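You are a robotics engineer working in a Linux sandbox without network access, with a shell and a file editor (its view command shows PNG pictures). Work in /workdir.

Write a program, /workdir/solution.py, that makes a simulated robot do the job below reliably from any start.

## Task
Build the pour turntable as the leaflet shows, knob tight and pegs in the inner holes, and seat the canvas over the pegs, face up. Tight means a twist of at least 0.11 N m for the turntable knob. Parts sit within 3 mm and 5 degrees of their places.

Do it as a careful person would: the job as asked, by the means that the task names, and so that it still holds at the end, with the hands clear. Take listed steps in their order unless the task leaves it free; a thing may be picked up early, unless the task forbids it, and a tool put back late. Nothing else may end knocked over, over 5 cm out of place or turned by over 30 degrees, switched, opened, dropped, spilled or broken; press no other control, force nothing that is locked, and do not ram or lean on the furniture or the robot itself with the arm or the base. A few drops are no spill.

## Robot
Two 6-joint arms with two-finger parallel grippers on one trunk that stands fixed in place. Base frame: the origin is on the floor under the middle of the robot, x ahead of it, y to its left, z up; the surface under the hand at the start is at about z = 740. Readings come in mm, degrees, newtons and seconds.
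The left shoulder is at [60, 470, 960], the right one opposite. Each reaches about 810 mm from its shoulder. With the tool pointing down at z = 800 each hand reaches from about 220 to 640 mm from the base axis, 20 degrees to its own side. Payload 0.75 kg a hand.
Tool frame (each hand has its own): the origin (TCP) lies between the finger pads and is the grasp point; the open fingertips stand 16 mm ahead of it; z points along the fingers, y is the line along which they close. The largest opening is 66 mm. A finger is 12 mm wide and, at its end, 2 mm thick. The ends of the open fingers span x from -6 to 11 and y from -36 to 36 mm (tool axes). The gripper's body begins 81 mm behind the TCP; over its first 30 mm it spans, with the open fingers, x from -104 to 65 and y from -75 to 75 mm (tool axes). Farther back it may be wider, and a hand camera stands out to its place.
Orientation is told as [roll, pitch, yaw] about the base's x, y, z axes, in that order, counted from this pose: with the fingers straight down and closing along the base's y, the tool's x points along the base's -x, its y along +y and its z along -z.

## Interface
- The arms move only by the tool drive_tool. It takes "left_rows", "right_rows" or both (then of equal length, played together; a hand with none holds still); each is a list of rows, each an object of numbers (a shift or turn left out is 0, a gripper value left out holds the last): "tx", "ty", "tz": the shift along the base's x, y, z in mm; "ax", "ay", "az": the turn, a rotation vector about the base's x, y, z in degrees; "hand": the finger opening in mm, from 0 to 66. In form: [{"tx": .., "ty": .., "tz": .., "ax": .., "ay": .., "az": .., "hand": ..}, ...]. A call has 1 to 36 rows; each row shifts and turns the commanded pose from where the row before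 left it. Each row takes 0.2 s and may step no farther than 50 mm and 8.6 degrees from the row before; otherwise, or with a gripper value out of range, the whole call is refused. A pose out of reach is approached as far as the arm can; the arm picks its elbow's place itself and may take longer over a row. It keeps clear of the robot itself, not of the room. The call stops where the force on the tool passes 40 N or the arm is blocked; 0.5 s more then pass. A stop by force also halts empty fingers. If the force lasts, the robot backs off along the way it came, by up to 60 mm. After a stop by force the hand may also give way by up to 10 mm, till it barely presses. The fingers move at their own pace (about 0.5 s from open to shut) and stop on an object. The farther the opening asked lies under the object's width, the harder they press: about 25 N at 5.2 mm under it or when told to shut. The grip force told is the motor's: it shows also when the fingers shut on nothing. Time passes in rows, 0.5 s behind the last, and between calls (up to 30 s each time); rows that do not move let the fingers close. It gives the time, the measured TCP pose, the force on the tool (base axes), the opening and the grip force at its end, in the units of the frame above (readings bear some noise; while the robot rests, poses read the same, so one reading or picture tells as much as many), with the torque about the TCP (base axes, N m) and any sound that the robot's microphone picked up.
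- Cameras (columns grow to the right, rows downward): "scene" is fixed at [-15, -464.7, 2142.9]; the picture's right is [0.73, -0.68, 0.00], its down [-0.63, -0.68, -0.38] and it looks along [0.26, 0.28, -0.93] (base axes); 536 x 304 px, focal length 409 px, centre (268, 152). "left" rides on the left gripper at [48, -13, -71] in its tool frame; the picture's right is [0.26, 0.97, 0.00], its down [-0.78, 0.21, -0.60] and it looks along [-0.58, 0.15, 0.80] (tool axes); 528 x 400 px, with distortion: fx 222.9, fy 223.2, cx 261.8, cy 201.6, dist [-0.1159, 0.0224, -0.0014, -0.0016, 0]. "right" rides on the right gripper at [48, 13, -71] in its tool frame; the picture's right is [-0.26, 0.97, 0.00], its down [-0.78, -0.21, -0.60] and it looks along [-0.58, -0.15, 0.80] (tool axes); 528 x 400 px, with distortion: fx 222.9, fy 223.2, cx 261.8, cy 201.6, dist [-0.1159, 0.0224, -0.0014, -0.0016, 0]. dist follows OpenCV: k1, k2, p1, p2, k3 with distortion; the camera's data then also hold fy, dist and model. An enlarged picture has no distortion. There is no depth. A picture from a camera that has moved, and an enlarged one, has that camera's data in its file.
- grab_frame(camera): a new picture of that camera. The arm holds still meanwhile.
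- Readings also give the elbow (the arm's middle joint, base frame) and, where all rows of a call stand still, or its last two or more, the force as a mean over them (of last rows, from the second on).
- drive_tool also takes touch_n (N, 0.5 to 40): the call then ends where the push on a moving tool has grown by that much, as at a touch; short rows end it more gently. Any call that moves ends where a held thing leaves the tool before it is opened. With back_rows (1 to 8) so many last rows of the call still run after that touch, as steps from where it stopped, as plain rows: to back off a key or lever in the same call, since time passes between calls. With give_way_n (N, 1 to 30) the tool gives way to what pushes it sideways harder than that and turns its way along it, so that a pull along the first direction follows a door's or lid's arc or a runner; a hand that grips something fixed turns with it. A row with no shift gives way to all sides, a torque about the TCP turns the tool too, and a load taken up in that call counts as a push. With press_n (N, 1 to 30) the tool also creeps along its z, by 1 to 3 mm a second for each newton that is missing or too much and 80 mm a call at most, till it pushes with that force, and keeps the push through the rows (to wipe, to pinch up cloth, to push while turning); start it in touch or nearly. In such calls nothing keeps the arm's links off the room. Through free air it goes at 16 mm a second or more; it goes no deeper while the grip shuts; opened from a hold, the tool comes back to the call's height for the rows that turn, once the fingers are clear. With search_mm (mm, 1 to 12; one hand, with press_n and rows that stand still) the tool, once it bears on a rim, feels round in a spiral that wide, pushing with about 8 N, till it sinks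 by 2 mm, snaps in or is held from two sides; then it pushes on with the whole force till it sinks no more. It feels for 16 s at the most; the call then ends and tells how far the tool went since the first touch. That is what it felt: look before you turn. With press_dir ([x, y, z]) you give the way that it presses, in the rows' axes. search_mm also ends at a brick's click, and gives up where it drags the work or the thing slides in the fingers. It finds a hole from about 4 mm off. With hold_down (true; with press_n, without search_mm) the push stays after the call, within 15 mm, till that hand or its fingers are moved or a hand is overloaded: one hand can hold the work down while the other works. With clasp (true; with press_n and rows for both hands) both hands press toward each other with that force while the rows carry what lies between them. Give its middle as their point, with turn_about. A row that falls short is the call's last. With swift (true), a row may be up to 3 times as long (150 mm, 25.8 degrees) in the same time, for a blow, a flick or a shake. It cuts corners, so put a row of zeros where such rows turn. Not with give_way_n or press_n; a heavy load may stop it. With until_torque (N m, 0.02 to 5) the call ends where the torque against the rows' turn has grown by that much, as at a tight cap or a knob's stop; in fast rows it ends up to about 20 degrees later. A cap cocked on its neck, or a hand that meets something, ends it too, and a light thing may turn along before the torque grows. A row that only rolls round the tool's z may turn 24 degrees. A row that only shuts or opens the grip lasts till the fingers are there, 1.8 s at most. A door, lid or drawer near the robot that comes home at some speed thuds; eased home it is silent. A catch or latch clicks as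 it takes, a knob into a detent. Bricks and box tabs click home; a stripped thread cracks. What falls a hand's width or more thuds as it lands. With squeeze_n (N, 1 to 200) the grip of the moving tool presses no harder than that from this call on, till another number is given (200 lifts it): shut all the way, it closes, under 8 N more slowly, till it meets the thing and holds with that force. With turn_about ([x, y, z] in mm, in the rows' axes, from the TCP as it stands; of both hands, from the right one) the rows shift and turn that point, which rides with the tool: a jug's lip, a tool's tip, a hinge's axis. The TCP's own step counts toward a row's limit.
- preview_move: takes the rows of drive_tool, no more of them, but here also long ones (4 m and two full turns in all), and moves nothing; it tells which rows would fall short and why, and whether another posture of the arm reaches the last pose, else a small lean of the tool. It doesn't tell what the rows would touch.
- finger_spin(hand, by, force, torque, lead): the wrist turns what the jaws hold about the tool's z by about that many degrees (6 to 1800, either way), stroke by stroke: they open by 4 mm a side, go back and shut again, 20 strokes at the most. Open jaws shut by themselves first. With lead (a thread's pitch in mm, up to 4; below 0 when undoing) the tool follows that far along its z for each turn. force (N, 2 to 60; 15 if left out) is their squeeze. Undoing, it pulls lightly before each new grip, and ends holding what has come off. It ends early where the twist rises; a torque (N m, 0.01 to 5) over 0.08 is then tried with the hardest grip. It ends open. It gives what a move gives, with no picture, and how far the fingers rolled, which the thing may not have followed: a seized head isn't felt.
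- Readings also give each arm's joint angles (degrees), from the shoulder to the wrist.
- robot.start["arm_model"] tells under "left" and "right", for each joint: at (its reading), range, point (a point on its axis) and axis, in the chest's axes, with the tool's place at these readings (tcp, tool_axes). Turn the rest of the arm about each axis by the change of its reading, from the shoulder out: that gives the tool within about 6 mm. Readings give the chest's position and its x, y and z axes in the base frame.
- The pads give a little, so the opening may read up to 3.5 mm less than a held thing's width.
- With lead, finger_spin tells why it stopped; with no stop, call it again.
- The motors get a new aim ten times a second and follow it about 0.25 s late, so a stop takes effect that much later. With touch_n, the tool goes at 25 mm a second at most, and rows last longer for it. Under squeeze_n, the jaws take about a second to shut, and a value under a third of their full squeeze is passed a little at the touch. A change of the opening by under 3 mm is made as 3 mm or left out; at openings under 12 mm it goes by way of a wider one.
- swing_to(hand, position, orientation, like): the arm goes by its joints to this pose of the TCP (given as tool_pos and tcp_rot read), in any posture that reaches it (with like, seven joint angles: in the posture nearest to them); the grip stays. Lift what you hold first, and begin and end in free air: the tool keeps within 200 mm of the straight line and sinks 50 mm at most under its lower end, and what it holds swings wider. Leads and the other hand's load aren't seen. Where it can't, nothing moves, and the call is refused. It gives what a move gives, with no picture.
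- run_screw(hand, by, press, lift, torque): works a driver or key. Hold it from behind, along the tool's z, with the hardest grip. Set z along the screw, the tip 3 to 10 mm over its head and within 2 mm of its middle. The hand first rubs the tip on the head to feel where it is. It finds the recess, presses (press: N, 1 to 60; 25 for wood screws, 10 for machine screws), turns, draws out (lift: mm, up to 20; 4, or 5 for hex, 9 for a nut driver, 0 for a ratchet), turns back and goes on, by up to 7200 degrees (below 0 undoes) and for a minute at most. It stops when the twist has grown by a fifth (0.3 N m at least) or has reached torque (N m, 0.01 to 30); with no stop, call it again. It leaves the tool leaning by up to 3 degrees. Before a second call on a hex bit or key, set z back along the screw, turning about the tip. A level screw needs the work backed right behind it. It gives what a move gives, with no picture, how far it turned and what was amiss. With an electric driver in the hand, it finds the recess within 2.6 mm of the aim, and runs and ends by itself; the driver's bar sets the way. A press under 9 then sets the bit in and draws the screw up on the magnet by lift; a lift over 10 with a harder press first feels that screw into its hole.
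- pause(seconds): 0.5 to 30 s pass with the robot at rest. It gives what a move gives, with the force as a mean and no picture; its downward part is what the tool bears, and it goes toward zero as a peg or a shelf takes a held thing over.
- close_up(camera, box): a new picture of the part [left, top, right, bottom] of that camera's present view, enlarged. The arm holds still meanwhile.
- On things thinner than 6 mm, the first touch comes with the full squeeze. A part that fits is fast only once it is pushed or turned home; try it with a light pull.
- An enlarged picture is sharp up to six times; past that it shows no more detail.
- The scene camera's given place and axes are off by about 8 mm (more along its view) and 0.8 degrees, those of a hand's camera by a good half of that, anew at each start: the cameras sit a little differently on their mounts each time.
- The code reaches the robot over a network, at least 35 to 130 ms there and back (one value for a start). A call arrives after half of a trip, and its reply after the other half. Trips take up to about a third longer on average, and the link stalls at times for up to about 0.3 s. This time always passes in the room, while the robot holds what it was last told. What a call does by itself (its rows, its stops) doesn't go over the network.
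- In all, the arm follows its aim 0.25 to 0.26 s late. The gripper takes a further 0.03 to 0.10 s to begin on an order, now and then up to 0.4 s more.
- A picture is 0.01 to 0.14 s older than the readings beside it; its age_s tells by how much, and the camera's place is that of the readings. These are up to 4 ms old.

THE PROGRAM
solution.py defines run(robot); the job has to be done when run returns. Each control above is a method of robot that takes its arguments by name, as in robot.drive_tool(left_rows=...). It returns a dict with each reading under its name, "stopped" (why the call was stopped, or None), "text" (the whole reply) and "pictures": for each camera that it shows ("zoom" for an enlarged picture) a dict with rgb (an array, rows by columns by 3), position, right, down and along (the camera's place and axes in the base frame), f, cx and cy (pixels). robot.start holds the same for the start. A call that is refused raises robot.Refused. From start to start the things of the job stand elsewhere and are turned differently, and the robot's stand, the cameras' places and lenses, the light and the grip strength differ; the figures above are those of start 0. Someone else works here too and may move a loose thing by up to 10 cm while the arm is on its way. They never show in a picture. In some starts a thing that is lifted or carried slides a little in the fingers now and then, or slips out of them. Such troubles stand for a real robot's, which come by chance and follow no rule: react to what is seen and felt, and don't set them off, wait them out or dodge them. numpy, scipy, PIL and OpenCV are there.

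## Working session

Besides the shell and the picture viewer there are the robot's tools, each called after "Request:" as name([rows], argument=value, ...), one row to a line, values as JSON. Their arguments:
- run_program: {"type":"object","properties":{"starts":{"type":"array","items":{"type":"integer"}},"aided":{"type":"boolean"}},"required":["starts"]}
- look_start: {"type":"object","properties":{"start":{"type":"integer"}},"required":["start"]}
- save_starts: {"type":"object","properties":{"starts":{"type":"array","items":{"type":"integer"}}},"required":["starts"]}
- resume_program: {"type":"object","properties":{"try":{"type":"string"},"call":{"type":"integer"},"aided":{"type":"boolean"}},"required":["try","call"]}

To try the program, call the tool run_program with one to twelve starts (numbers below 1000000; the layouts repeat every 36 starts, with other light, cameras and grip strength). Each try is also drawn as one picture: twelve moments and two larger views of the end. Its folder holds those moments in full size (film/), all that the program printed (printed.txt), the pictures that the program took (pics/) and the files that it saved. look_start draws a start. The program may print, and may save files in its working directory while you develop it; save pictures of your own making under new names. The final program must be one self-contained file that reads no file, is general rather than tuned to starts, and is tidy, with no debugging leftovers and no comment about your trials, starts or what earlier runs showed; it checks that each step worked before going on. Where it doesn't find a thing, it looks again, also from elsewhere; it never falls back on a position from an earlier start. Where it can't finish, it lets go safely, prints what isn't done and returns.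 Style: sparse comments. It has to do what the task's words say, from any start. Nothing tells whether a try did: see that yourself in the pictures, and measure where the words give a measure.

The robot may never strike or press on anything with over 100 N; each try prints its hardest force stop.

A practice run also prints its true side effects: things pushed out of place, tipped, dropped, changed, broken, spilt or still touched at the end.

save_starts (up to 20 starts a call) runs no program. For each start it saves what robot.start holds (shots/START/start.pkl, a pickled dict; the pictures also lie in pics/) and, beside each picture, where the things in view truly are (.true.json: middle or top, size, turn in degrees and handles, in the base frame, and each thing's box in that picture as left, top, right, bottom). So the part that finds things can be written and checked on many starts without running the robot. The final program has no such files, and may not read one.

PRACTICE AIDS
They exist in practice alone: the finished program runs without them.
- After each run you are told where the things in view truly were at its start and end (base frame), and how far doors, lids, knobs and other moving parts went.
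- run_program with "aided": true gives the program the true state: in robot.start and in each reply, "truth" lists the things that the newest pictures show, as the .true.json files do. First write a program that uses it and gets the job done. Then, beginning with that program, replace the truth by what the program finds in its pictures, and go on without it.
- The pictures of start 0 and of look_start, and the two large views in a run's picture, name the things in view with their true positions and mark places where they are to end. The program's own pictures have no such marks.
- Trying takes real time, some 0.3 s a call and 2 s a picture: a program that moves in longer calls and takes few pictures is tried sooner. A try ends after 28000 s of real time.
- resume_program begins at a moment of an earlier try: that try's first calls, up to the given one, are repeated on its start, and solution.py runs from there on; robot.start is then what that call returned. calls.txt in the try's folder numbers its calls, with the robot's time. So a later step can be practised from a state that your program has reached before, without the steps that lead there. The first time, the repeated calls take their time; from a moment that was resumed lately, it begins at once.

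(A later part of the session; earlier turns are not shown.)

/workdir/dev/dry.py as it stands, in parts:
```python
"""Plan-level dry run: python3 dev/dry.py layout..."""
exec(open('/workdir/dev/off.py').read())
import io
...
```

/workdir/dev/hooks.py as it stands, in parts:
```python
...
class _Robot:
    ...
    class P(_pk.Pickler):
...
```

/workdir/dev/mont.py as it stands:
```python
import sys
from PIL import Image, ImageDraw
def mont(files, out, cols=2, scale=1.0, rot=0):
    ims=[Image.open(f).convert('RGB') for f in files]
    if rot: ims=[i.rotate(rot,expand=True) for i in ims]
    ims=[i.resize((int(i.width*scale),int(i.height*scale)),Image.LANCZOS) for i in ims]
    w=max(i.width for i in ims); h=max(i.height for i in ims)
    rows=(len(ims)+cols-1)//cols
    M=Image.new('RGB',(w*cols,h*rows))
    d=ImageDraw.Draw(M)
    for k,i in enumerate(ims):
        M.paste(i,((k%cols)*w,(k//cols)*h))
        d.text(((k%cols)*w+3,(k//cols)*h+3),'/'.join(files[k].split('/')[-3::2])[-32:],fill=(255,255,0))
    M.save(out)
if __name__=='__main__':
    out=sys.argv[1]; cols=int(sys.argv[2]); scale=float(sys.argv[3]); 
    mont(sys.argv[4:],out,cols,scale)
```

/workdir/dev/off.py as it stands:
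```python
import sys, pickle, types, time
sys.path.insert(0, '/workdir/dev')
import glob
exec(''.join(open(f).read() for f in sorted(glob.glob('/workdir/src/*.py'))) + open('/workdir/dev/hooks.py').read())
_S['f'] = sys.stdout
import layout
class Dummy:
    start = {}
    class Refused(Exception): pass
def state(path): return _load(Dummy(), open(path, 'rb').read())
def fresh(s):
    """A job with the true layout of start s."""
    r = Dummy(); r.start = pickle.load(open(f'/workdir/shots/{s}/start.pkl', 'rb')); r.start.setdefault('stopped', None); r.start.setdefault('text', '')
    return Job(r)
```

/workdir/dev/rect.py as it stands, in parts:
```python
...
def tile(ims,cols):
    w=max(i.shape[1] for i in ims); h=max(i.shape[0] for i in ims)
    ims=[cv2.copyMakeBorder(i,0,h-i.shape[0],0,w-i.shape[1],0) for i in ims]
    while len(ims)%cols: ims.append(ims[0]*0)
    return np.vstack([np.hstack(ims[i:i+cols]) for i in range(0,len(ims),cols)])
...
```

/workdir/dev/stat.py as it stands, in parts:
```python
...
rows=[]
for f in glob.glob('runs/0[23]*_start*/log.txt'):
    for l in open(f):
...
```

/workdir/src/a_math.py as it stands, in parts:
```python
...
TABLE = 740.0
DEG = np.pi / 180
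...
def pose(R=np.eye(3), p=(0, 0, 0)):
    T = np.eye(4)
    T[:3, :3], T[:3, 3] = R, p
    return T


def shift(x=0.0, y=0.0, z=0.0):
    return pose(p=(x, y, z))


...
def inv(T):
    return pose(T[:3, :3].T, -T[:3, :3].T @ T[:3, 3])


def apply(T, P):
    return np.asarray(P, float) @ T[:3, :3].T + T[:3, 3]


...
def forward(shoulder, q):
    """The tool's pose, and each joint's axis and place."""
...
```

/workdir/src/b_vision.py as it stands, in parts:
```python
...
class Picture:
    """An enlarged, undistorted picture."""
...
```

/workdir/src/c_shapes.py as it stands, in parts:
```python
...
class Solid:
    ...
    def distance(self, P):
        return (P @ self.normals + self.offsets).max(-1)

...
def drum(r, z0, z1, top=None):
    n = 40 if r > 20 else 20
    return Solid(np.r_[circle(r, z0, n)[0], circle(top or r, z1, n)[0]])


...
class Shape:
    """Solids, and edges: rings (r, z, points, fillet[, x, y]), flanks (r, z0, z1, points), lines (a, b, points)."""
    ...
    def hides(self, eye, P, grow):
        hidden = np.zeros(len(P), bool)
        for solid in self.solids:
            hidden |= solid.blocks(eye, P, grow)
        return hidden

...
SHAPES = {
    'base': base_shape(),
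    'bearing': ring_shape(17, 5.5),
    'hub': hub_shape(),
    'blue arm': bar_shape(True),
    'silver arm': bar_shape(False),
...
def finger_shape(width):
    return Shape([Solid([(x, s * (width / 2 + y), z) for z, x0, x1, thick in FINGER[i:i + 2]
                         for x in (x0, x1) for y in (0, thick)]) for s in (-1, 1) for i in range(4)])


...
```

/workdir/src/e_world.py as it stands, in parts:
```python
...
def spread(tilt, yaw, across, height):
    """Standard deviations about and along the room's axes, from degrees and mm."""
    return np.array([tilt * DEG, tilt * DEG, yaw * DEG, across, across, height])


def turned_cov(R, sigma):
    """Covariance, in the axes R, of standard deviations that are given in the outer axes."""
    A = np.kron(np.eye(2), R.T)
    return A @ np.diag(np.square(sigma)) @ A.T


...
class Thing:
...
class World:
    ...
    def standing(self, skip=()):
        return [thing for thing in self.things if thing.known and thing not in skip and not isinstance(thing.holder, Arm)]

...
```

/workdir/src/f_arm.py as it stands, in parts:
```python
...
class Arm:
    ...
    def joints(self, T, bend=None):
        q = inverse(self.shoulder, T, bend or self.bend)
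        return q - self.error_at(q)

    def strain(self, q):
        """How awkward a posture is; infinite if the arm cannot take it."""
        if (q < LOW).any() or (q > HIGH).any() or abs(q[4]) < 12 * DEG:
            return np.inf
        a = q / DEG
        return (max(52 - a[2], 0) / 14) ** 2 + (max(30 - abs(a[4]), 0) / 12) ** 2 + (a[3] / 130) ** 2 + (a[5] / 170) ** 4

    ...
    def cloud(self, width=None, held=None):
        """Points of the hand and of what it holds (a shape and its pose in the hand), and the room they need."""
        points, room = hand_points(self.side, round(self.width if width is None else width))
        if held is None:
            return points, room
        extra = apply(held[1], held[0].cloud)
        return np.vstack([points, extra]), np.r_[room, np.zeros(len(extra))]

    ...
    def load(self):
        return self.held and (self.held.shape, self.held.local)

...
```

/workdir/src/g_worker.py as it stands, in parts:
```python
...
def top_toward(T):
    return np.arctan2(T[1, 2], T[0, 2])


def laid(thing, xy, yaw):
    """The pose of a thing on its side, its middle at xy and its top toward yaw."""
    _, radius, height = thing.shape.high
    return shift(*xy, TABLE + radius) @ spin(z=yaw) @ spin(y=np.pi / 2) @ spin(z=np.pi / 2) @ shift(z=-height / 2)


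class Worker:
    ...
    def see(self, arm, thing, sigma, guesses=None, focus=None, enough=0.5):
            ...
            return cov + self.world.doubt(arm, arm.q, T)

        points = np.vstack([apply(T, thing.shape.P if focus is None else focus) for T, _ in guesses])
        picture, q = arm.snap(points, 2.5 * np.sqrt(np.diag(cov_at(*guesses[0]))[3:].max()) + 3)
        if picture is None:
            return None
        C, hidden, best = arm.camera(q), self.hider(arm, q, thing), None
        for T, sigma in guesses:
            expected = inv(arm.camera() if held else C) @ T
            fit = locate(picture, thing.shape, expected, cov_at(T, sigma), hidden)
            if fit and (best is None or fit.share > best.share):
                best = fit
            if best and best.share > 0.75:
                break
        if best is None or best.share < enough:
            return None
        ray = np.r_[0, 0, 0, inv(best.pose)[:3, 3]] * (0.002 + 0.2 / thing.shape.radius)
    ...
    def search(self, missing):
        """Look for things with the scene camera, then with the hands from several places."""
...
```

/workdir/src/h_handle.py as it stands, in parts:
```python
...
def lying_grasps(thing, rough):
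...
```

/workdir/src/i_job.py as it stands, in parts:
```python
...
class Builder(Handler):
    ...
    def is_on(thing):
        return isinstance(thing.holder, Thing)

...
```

```bash
cd /workdir && cat > dev/knob.py <<'E'
exec(open('/workdir/dev/off.py').read())
import re
from multiprocessing import Pool
locate=_locate
def pic(d):
    p=Picture.__new__(Picture); p.rgb=d['rgb']; p.size=np.array(p.rgb.shape[1::-1]); p.f=d['f']; p.centre=d['centre']
    p.smooth=cv2.GaussianBlur(np.sqrt(p.rgb.astype(np.float32)+4),(0,0),0.9); p.edge_maps={}; return p
def hid(d):
    o=[(M,SHAPES[s] if isinstance(s,str) else finger_shape(s),g) for M,s,g in d['hiders']]
    return lambda P: np.any([s.hides(M[:3,3],apply(M,P),g) for M,s,g in o],axis=0)
def mk(n): return Shape([drum(17, 1.3, 12.5), drum(16, 12.5, 14, 15.7)], [(15.7, 14, n, 0)]*(n>0)+[(17.05, 12.5, 60, 0.002), (17.05, 1.3, 60, 0)], [(17.05, 2, 11, 6)])
files=[]
for f in sorted(glob.glob('runs/0[23]*_start*/log.txt')):
    for l in open(f):
        m=re.search(r'^ *(\d+) +see [lr] knob share.*err \[(.*?)\].*tilt ([\d.]+)/(\d+)(.*)',l)
        if m and 'moved' not in l and int(m[4])<5: files.append((f.replace('log.txt',f'ov/{int(m[1]):04d}_knob.pkl'),float(m[3])))
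def one(a):
    f,tilt=a
    d=pickle.load(open(f,'rb'))
    if not d.get('hiders'): return
    p=pic(d); h=hid(d); K=Thing('knob'); out=[]
    if tilt>45: W=d['expected']@inv(laid(K,(0,0),0))
    else: W=d['pose']@inv(shift(z=TABLE))
    for n in (60,20,0):
        sh=mk(n)
        T=shift(z=TABLE); fit=locate(p,sh,W@T,turned_cov(T[:3,:3],spread(1,.1,8,2)),h)
        ly=[locate(p,sh,W@laid(K,(0,0),a*DEG),turned_cov(laid(K,(0,0),a*DEG)[:3,:3],spread(1.5,12,8,2)),h) for a in range(0,360,60)]
        out+=[fit.share if fit else 0,max(x.share if x else 0 for x in ly)]
    return f[5:-9],tilt,out
with Pool(8) as P: R=[r for r in P.map(one,files[::3]+[x for x in files if x[1]>45]) if r]
A=np.array([r[2] for r in R])
np.set_printoptions(precision=2)
print(len(A)); print(np.percentile(A,[0,10,50,90,100],axis=0))
for r in R:
    if r[1]>45: print(r[0],np.array(r[2]))
E
nproc; time python3 dev/knob.py
```

```text
2
35
[[0.68 0.47 0.69 0.45 0.64 0.46]
 [0.7  0.48 0.71 0.46 0.71 0.48]
 [0.76 0.55 0.76 0.56 0.77 0.57]
 [0.8  0.66 0.8  0.69 0.81 0.72]
 [0.85 0.74 0.84 0.76 0.88 0.79]]
032_start4/ov/0443 [0.68 0.66 0.71 0.68 0.71 0.74]
032_start4/ov/0424 [0.68 0.65 0.71 0.67 0.73 0.64]
032_start4/ov/0426 [0.7  0.74 0.71 0.76 0.64 0.72]
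032_start4/ov/0443 [0.68 0.66 0.71 0.68 0.71 0.74]
032_start4/ov/0467 [0.79 0.69 0.81 0.65 0.81 0.66]
real	2m46.373s
user	5m22.931s
sys	0m0.435s
```

```bash
cd /workdir && python3 dev/mont.py view/a.jpg 3 0.5 runs/032_start2/ov/0805*.jpg runs/032_start2/ov/0808*.jpg runs/032_start2/ov/0810*.jpg; sed -n '/^ 920 /,/^1003 /p' runs/032_start2/log.txt | cut -c1-230 | head -50; grep -n "^80[2-9]\|^810" runs/032_start2/calls.txt | cut -c1-200; head -3 runs/032_start2/calls.txt | cut -c1-200
```

```text
 920   see r blue arm share 0.91 n 194 d 219 off 2.6 err [ 3.6 -5.5 -0.3] yaw -1.2 tilt 0.3/0
 921   see r blue arm no picture FAILED
 922   see r blue arm no picture FAILED
 924   see r blue arm share 0.91 n 192 d 223 off 0.8 err [ 3.6 -5.4 -0.4] yaw -1.2 tilt 0.4/0
 925   see r blue arm no picture FAILED
 926   see r blue arm no picture FAILED
 928   see r blue arm share 0.92 n 192 d 221 off 0.5 err [ 3.6 -5.7 -0.1] yaw -1.2 tilt 0.4/0
 929   see r blue arm no picture FAILED
 930   see r blue arm no picture FAILED
 932   see r blue arm share 0.91 n 192 d 221 off 0.6 err [ 3.7 -5.7 -0.1] yaw -1.3 tilt 0.5/0
 932   TROUBLE the peg does not go into its place
 934  see r peg share 0.85 n 84 d 89 off 0.1 err [-0.9 -5.5  1. ] tilt 78.9/79 moved [-0.1 -0.   0.  -0.1  0.1  0. ]
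 952  creep -> 3.4 n 18 entry: lat 3.2 3.5 3.9 ang 10.6 F0 1.6 after: maxlat 3.9 maxFxy 6.9 maxF 0.0 end F 1.5 1.9 1.2
 954  set_peg 
 954   inspect peg
 957    see r peg share 0.92 n 109 d 206 off 2.8 err [-0.7 -7.3  1.1] tilt 90.0/90
 957    learn peg [ 445.5 -354.9  751.6] err [-0.3 -7.3  0.6] tilt 90.0/90
 957   plan peg right cost 2.1 lean 25 open 41 q [ 20.  50.  74.  -4.  79. -10.] -> [ 401. -211.  809.] q [  13.   29.  124.   92.   59. -152.]
 959   see r peg share 0.91 n 69 d 172 off 0.9 err [-0.7 -6.6  0.9] tilt 89.9/90
 959   learn peg [ 445.2 -354.3  751.5] err [-0.6 -6.7  0.6] tilt 90.0/90
 963   creep -> -2.5 n 2 entry: lat 79.4 ang 12.2 F0 2.7 after: maxlat 79.4 maxFxy 2.8 maxF 0.0 end F 2.7 1.6
 966   TROUBLE the fingers did not get hold of the peg
 966  set_peg 
 966   inspect peg
 969    see r peg share 0.88 n 74 d 222 off 28.6 err [-1.4 -6.6  0.9] tilt 89.8/90
 969    learn peg [ 457.2 -368.3  751.5] err [-1.1 -6.6  0.6] tilt 90.0/90
 969   plan peg right cost 2.1 lean 25 open 41 q [ 19.  51.  72.  -6.  80. -14.] -> [ 401. -211.  809.] q [  13.   29.  124.   92.   59. -152.]
 971   see r peg share 0.89 n 63 d 173 off 0.7 err [-1.3 -6.1  1. ] tilt 89.9/90
 971   learn peg [ 457.3 -367.8  751.5] err [-1.1 -6.1  0.6] tilt 90.0/90
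 975   creep -> 0.0 n 2 entry: lat 78.9 31.8 ang 17.3 F0 2.3 after: maxlat 31.8 maxFxy 1.6 maxF 0.0 end F 3.1 1.5
 978   TROUBLE the fingers did not get hold of the peg
 978  set_peg 
 978   inspect peg
 981    see r peg share 0.90 n 112 d 213 off 12.4 err [-1.8 -6.6  1. ] tilt 90.0/90
 981    learn peg [ 457.  -368.2  751.6] err [-1.4 -6.5  0.5] tilt 90.0/90
 981   plan peg right cost 2.1 lean 25 open 41 q [ 19.  51.  72.  -6.  80. -14.] -> [ 401. -211.  809.] q [  13.   29.  124.   92.   59. -152.]
 983   see r peg share 0.90 n 66 d 171 off 0.6 err [-1.7 -6.1  1. ] tilt 89.9/90
 983   learn peg [ 456.9 -367.8  751.5] err [-1.5 -6.1  0.6] tilt 90.0/90
 987   creep -> -2.5 n 2 entry: lat 79.3 ang 12.1 F0 3.9 after: maxlat 79.3 maxFxy 2.7 maxF 0.0 end F 3.9 1.8
 990   TROUBLE the fingers did not get hold of the peg
 990  set_peg 
 990   inspect peg
 993    see r peg share 0.89 n 107 d 230 off 28.1 err [-1.  -7.8  0.2] tilt 90.0/90
 993    learn peg [ 481.7 -351.   751.6] err [-0.4 -7.7 -0.4] tilt 90.0/90
 993   plan peg right cost 2.3 lean 25 open 41 q [15. 57. 59.  3. 87.  5.] -> [ 401. -211.  809.] q [  13.   29.  124.   92.   59. -152.]
 995   see r peg share 0.93 n 117 d 168 off 1.5 err [-1.1 -6.5  0.3] tilt 90.0/90
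 995   learn peg [ 481.3 -350.   751.6] err [-0.8 -6.6 -0.4] tilt 90.0/90
 999   creep -> -5.3 n 2 entry: lat 76.9 ang 12.4 F0 2.0 after: maxlat 76.9 maxFxy 0.9 maxF 0.0 end F 2.0 2.9
1002   TROUBLE the fingers did not get hold of the peg
1002  set_peg 
802:802 1133.3 s drive_tool
803:803 1134.8 s drive_tool
804:804 1136.4 s drive_tool
805:805 1136.5 s close_up
806:806 1144.8 s drive_tool
807:807 1148.6 s drive_tool
808:808 1148.8 s close_up
809:809 1150.5 s drive_tool
810:810 1150.7 s close_up
1 5.0 s drive_tool
2 9.7 s drive_tool
3 10.6 s swing_to
```

View /workdir/view/a.jpg

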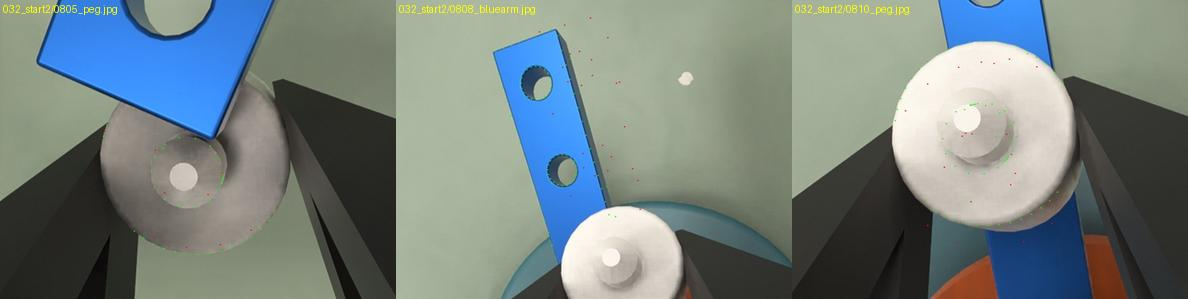

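```bash
cd /workdir && grep -h "out of reach" runs/0[23]*/log.txt | sed 's/.*TEXT//' | cut -c1-220 | sed 's/[0-9.]\+ mm/N/;s/row [0-9]*//g;s/[0-9.]\+ degrees//' | sort | uniq -c | sort -rn | head; grep -c "out of reach" runs/0[23]*/log.txt | grep -v ":0"; cat src/a_math.py | sed -n 60,137p; python3 - <<'E'
import pickle
s=pickle.load(open('/workdir/shots/0/start.pkl','rb'))
print([(j['range']) for j in s['arm_model']['right']['joints']] if 'joints' in s['arm_model']['right'] else s['arm_model']['right'].keys())
E
```

```text
      3  ['right hand out of reach, approached as far as the arm can:  (: joint 5 at its end (1 is at the shoulder); short by N and )']
      1  ['right hand out of reach, approached as far as the arm can:  (: joint 2 at its end (1 is at the shoulder); short by N and )']
      1  ["right hand out of reach, approached as far as the arm can:  (: the arm would meet the robot's body; short by N and )"]
      1  ["left hand out of reach, approached as far as the arm can:  (: the arm can't take that pose from this posture; short by N and )"]
runs/032_start14/log.txt:3
runs/032_start16/log.txt:1
runs/032_start2/log.txt:1
runs/032_start4/log.txt:1


def inv(T):
    return pose(T[:3, :3].T, -T[:3, :3].T @ T[:3, 3])


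def apply(T, P):
    return np.asarray(P, float) @ T[:3, :3].T + T[:3, 3]


def axes_pose(right, down, along, p):
    U, _, V = np.linalg.svd(np.array([right, down, along], float).T)
    return pose(U @ V, p)


def yaw_of(T):
    return np.arctan2(T[1, 0], T[0, 0])


def tilt_of(T):
    return np.arccos(np.clip(T[2, 2], -1, 1))


def wrap(a, period=2 * np.pi):
    return (a + period / 2) % period - period / 2


def norm(v):
    return np.linalg.norm(v, axis=-1)


def unit(v):
    return v / (norm(v)[..., None] + 1e-12)


# ---------------------------------------------------------------- kinematics

UPPER, FORE, HAND, CRANK = np.hypot(60, 300), 300.0, 200.0, np.arctan2(60, 300)
FLANGE = np.array([[0, 0, 1], [0, 1, 0], [-1, 0, 0.0]])
LOW = np.array([-120, -60, 34, -165, -98, -166]) * DEG
HIGH = np.array([120, 64, 160, 165, 120, 166]) * DEG


def forward(shoulder, q):
    """The tool's pose, and each joint's axis and place."""
    R1 = turn((0, 0, q[0]))
    R2 = R1 @ turn((0, q[1], 0))
    R3 = R2 @ turn((0, q[2] - np.pi / 2, 0))
    R4 = R3 @ turn((q[3], 0, 0))
    R5 = R4 @ turn((0, q[4], 0))
    elbow = shoulder + R2 @ (60, 0, 300)
    wrist = elbow + FORE * R3[:, 0]
    axes = np.array([UP, R1[:, 1], R1[:, 1], R3[:, 0], R4[:, 1], R5[:, 0]])
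    places = np.array([shoulder, shoulder, elbow, wrist, wrist, wrist])
    return pose(R5 @ turn((q[5], 0, 0)) @ FLANGE, wrist + HAND * R5[:, 0]), axes, places


def inverse(shoulder, T, bend=1):
    """Joint angles for a tool pose, with the wrist bent down (1) or up (-1); the nearest ones if it is too far."""
    w = T[:3, 3] - HAND * T[:3, 2] - shoulder
    d = np.clip(norm(w), 50, UPPER + FORE - 1e-6)
    q0 = np.arctan2(w[1], w[0])
    q1 = np.arctan2(norm(w[:2]), w[2]) - np.arccos((UPPER ** 2 + d ** 2 - FORE ** 2) / (2 * UPPER * d)) - CRANK
    q2 = np.pi - np.arccos((UPPER ** 2 + FORE ** 2 - d ** 2) / (2 * UPPER * FORE)) + CRANK
    M = (turn((0, 0, q0)) @ turn((0, q1 + q2 - np.pi / 2, 0))).T @ T[:3, :3] @ FLANGE.T
    return np.array([q0, q1, q2, np.arctan2(bend * M[1, 0], -bend * M[2, 0]),
                     bend * np.arccos(np.clip(M[0, 0], -1, 1)), np.arctan2(bend * M[0, 1], bend * M[0, 2])])


def weight_torques(T, axes, places):
    """What the arm's own weight asks of each joint, in N m."""
    shoulder, elbow, wrist = places[1:4]
    links = ((0.3 * shoulder + 0.7 * elbow, 8, 2), ((elbow + wrist) / 2, 7, 3), (apply(T, (-20, 0, -120)), 8, 6))
    out = np.zeros(6)
    for middle, weight, n in links:
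        r = middle - places[:n]
        out[:n] += weight / 1000 * (axes[:n, 1] * r[:, 0] - axes[:n, 0] * r[:, 1])
    return out
dict_keys(['at', 'range', 'point', 'axis', 'slides', 'tcp', 'tool_axes'])
```

```bash
cd /workdir && python3 - <<'E'
import pickle
s=pickle.load(open('/workdir/shots/0/start.pkl','rb'))
print(s['arm_model']['right']['range'])
E
grep -B3 -A4 "out of reach" runs/032_start16/log.txt | cut -c1-250; grep -n "^38[4-8] " runs/032_start14/calls.txt; python3 - <<'E'
import pickle,numpy as np
np.set_printoptions(precision=0,suppress=True)
exec(open('/workdir/src/a_math.py').read())
for run,ns in (('032_start14',(385,387)),('032_start4',(483,485)),('032_start2',(869,871))):
  for j in pickle.load(open(f'/workdir/runs/{run}/joints.pkl','rb')):
    if j[0] in ns: print(run,j[0],j[2]/DEG,j[3]/DEG,forward(np.array([60,470*j[1],960.]),j[3])[0][:3,3])
E
```

```text
[[-175.0, 175.0], [-104.0, 70.0], [0.0, 0.0], [2.0, 178.0], [-175.0, 175.0], [-105.0, 126.0], [-175.0, 175.0]]
 676   see l peg share 0.94 n 72 d 106 off 0.2 err [ 4.   1.9 -0. ] tilt 0.6/0 moved [ 0.3  0.  -0.1  0.1  0.2 -0.1]
 695   creep -> 0.5 n 19 entry: lat 1.2 0.6 0.3 ang 0.5 F0 1.9 after: maxlat 3.3 maxFxy 9.2 maxF 5.6 end F 5.6 4.6 5.0
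 711   creep -> 28.4 n 16 entry: lat 3.0 ang 1.1 F0 7.0 after: maxlat 11.0 maxFxy 8.2 maxF 14.6 end F 14.2 14.4 16.1
 716   TEXT ["left hand out of reach, approached as far as the arm can: row 1 (row 1: the arm can't take that pose from this posture; short by 0.0 mm and 4.0 degrees)"]
 718   see l peg share 0.94 n 78 d 139 off 2.0 err [3.1 1.9 0.6] tilt 1.1/1
 719   see l blue arm share 0.96 n 65 d 136 off 1.0 err [ 4.1 -0.1 -0.3] yaw 0.6 tilt 0.5/0
 719   PROUD 0.2 [0.8 1.5 1.2] 1.1
 719  set_peg 
384:384 471.2 s close_up
385:385 475.9 s drive_tool
386:386 476.0 s close_up
387:387 481.9 s drive_tool
388:388 481.9 s close_up
032_start14 385 [ 53.  49.  11.  -4. 150.   1.] [ 65.  24.  51.  -2. 125.   1.] [ 231. -112. 1101.]
032_start14 387 [63. 30. 96. 13. 64. 53.] [80. 24. 97.  2. 65. 63.] [126. -62. 857.]
032_start4 483 [ 75.  58.  59. -61. 107. -54.] [ 74.  58.  59. -61. 106. -54.] [345. -73. 870.]
032_start4 485 [ 73.  81.  11. -70. 115. -78.] [ 74.  70.  36. -65. 111. -66.] [363. -35. 868.]
032_start2 869 [ 52.  48.  12.  -0. 148.  -2.] [ 63.  26.  48.   0. 126.   1.] [ 245. -108. 1098.]
032_start2 871 [ 31.  26. 103. -10.  66. -27.] [ 39.  11. 122.  -7.  52. -26.] [ 318. -286.  841.]
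```

```bash
cd /workdir && grep -n "inspect peg" -A3 runs/032_start22/log.txt | tail -12 | cut -c1-200; ls runs/032_start22/ov | tail -8 | tr '\n' ' '; ls runs/032_start22/*.bin | tail -3; python3 - <<'E'
import json,glob
for s in (2,11,15,16,21,22):
    d=json.load(open(glob.glob(f'/workdir/shots/{s}/pics/*scene*.true.json')[0])); d=d if isinstance(d,list) else d.get('things',d)
    c=[t for t in d if 'class canvas' in t['name']][0]['centre']
    for t in d:
        if 'peg' in t['name'] and t['centre'][2]<755: print(s,[round(a-b) for a,b in zip(t['centre'],c)],{k:v for k,v in t.items() if k not in('name','box')},c)
E
```

```text
166- 508    learn peg [278.5 350.3 740.1] err [-0.5 -0.7  0.1] tilt 0.1/0
167- 508   plan peg left cost 0.6 lean 0 open 41 q [-27.  12. 141.  -2.  28. -29.] -> [337.  24. 809.] q [-57.  42.  67.  -2.  72.   3.]
--
183: 564   inspect peg
184- 567    see l peg share 0.91 n 90 d 172 off 3.2 err [-2.3 -0.3  1.7] tilt 0.2/0
185- 567    learn peg [329.2 276.3 740.1] err [-1.8 -0.6  0.1] tilt 0.1/0
186- 568    see l peg share 0.87 n 118 d 201 off 13.0 err [-2.4 -1.2  1.4] tilt 90.0/90
--
229: 631   inspect peg
230- 634    see r peg share 0.94 n 109 d 186 off 1.9 err [-4.8 -2.6  1.6] tilt 0.1/0
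231- 634    learn peg [ 243.3 -126.9  740.2] err [-4.7 -1.9  0.2] tilt 0.0/0
232- 634   plan peg right cost 2.8 lean 0 open 41 q [ 62.  28. 110.  -1.  40.  35.] -> [299. -98. 809.] q [58. 28. 93. -1. 57. 25.]
0653_bluearm.jpg 0653_bluearm.pkl 0655_peg.jpg 0655_peg.pkl 0686_peg.jpg 0686_peg.pkl 0687_bluearm.jpg 0687_bluearm.pkl runs/032_start22/state_0631.bin
runs/032_start22/state_0687.bin
runs/032_start22/state_0688.bin
2 [-140, 55, -42] {'centre': [375.0, 215.0, 751.0], 'size': [23.0, 23.0, 44.0], 'yaw': -91.0, 'tilt': 90, 'foot_top_z': [738.0, 765.0]} [515.0, 160.0, 793.0]
11 [-128, 68, -42] {'centre': [287.0, 328.0, 751.0], 'size': [23.0, 23.0, 44.0], 'yaw': 94.0, 'tilt': 90, 'foot_top_z': [735.0, 768.0]} [415.0, 260.0, 793.0]
15 [-121, -31, -42] {'centre': [444.0, 179.0, 751.0], 'size': [23.0, 23.0, 44.0], 'yaw': -92.0, 'tilt': 90, 'foot_top_z': [736.0, 767.0]} [565.0, 210.0, 793.0]
16 [-233, 90, -42] {'centre': [282.0, 400.0, 751.0], 'size': [23.0, 23.0, 44.0], 'yaw': -90.0, 'tilt': 90, 'foot_top_z': [735.0, 768.0]} [515.0, 310.0, 793.0]
21 [-119, 16, -42] {'centre': [346.0, 176.0, 751.0], 'size': [23.0, 23.0, 44.0], 'yaw': 91.0, 'tilt': 90, 'foot_top_z': [736.0, 767.0]} [465.0, 160.0, 793.0]
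22 [-106, -12, -42] {'centre': [359.0, 198.0, 751.0], 'size': [23.0, 23.0, 44.0], 'yaw': -94.0, 'tilt': 90, 'foot_top_z': [736.0, 767.0]} [465.0, 210.0, 793.0]
```

```bash
cd /workdir && cat > dev/t1.py <<'E'
exec(open('/workdir/dev/off.py').read())
job=state('runs/032_start22/state_0688.bin')
peg=[p for p in job.pegs if not job.is_on(p)][0]
print(peg.middle, top_toward(peg.pose)/DEG, [(t.kind,t.pose[:3,3].round()) for t in job.world.standing() if t.kind in('rack','canvas','battens','base')])
arm=job.left
res=[]
for cost,T,w in lying_grasps(peg,True):
    for op in (w+18,w+10):
        op=min(op,66)
        pts,room=arm.cloud(op)
        P=np.vstack([apply(X,pts) for X in (T,T@shift(z=-27),T@shift(z=-54))]); r=np.tile(room,3)
        g={t.kind:min((s.distance(apply(inv(t.pose),P))-r).min() for s in t.shape.solids) for t in job.world.standing([peg])}
        k=min(g,key=g.get)
        res.append((min(g[k],9),k,round(cost,1),w,op,T[:3,2].round(2).tolist(),round(arm.strain(arm.joints(T,1)),1),round((apply(T,pts)[:,2]-room).min()-TABLE,1)))
for r in sorted(res,key=lambda r:-r[0])[:12]: print(r)
E
python3 dev/t1.py; python3 dev/mont.py view/a.jpg 2 0.6 runs/032_start22/ov/0568_peg.jpg runs/032_start22/ov/0567_peg.jpg
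```

```text
[357.2 196.3 751.6] -5.031797377148789 [('base', array([381., -59., 740.])), ('canvas', array([464., 206., 785.])), ('battens', array([437., 214., 740.])), ('rack', array([282., 208., 740.]))]
(np.float64(0.2512593124706086), 'battens', 2.2, 23, 33, [0.4, -0.22, -0.89], inf, np.float64(2.2))
(np.float64(-0.1740901735062721), 'battens', 2.3, 23, 33, [0.54, -0.22, -0.81], inf, np.float64(2.2))
(np.float64(-0.7450149179230721), 'battens', 2.5, 23, 33, [0.65, -0.21, -0.73], inf, np.float64(2.2))
(np.float64(-2.570439595354685), 'canvas', 2.2, 23, 33, [0.42, -0.22, -0.88], inf, np.float64(2.2))
(np.float64(-2.786260832364974), 'battens', 2.2, 23, 41, [0.4, -0.22, -0.89], inf, np.float64(1.4))
(np.float64(-3.1986008935269865), 'battens', 2.5, 23, 41, [0.65, -0.21, -0.73], inf, np.float64(1.4))
(np.float64(-3.604047945533978), 'battens', 2.3, 23, 41, [0.54, -0.22, -0.81], inf, np.float64(1.4))
(np.float64(-3.6482895219496356), 'battens', 2.2, 23, 41, [0.42, -0.22, -0.88], inf, np.float64(1.4))
(np.float64(-3.712852264468438), 'rack', 2.7, 23, 33, [0.75, -0.2, -0.63], inf, np.float64(2.2))
(np.float64(-3.818854178360141), 'battens', 2.7, 23, 41, [0.75, -0.2, -0.63], inf, np.float64(1.4))
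(np.float64(-5.888062993416696), 'battens', 0.5, 23, 33, [0.67, -0.06, -0.74], np.float64(1.2), np.float64(3.6))
(np.float64(-6.1779513303123395), 'battens', 0.2, 23, 33, [0.42, -0.04, -0.91], np.float64(0.6), np.float64(3.6))
```

View /workdir/view/a.jpg

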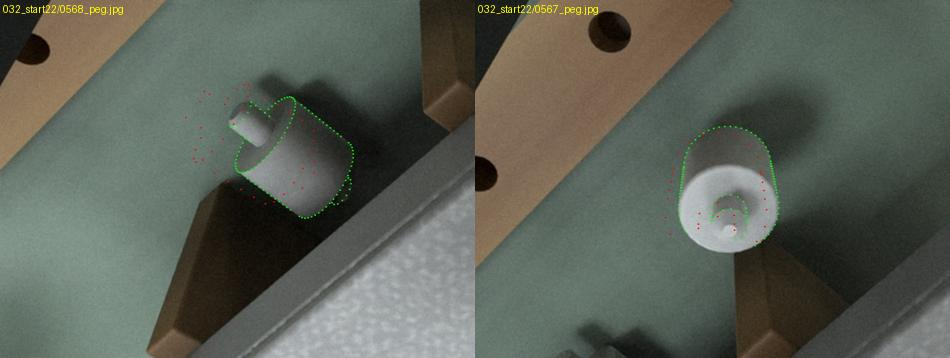

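```bash
cd /workdir && python3 - <<'E'
import re,glob
out=[]
for f in sorted(glob.glob('runs/0[23]*/log.txt')):
    L=[l for l in open(f) if 'creep ->' in l]
    h=[float(re.search(r'-> (\S+)',l)[1]) for l in L]
    out+=[round(a-3,1) for a,b in zip(h,h[1:]) if b>18 and a<18 and a>0]
print(sorted(out))
E
grep -n "^ 8[2-5][0-9] " runs/032_start2/log.txt | cut -c1-150 | head -3; cat dev/ed.py
```

```text
[-2.9, -2.9, -2.9, -2.8, -2.7, -2.7, -2.7, -2.7, -2.7, -2.6, -2.6, -2.6, -2.6, -2.5, -2.5, -2.5, -2.0, -1.9, -1.8, -0.8, -0.4, 1.5, 6.1]
287: 822   creep -> 9.1 n 12 entry: lat 1.3 1.5 1.0 ang 0.9 F0 1.7 after: maxlat 1.1 maxFxy 2.3 maxF 2.9 end F 2.9 4.1 7.5
288: 838   rub False (-0.0,-0.0,-0.1|7) (-0.3,-0.1,0.0|5) (-0.9,0.1,-0.4|7) (-0.2,-0.2,-0.6|8) (-0.0,-0.5,-0.7|9) (-0.5,-0.3,-0.0|4) (0.9,-0.2,-0.5|8)
289: 844   creep -> 21.6 n 6 entry: lat 1.2 ang 0.7 F0 7.0 after: maxlat 1.2 maxFxy 7.5 maxF 12.5 end F 12.0 13.2 15.7
def edit(p, *pairs):
    p='/workdir/'+p; s=open(p).read()
    for a,b in zip(pairs[::2],pairs[1::2]):
        if isinstance(a,tuple):
            i=s.index(a[0]); j=s.index(a[1],i) if a[1] else len(s); s=s[:i]+b+s[j:]
        else:
            assert a in s, (p,a); s=s.replace(a,b)
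    open(p,'w').write(s)
```

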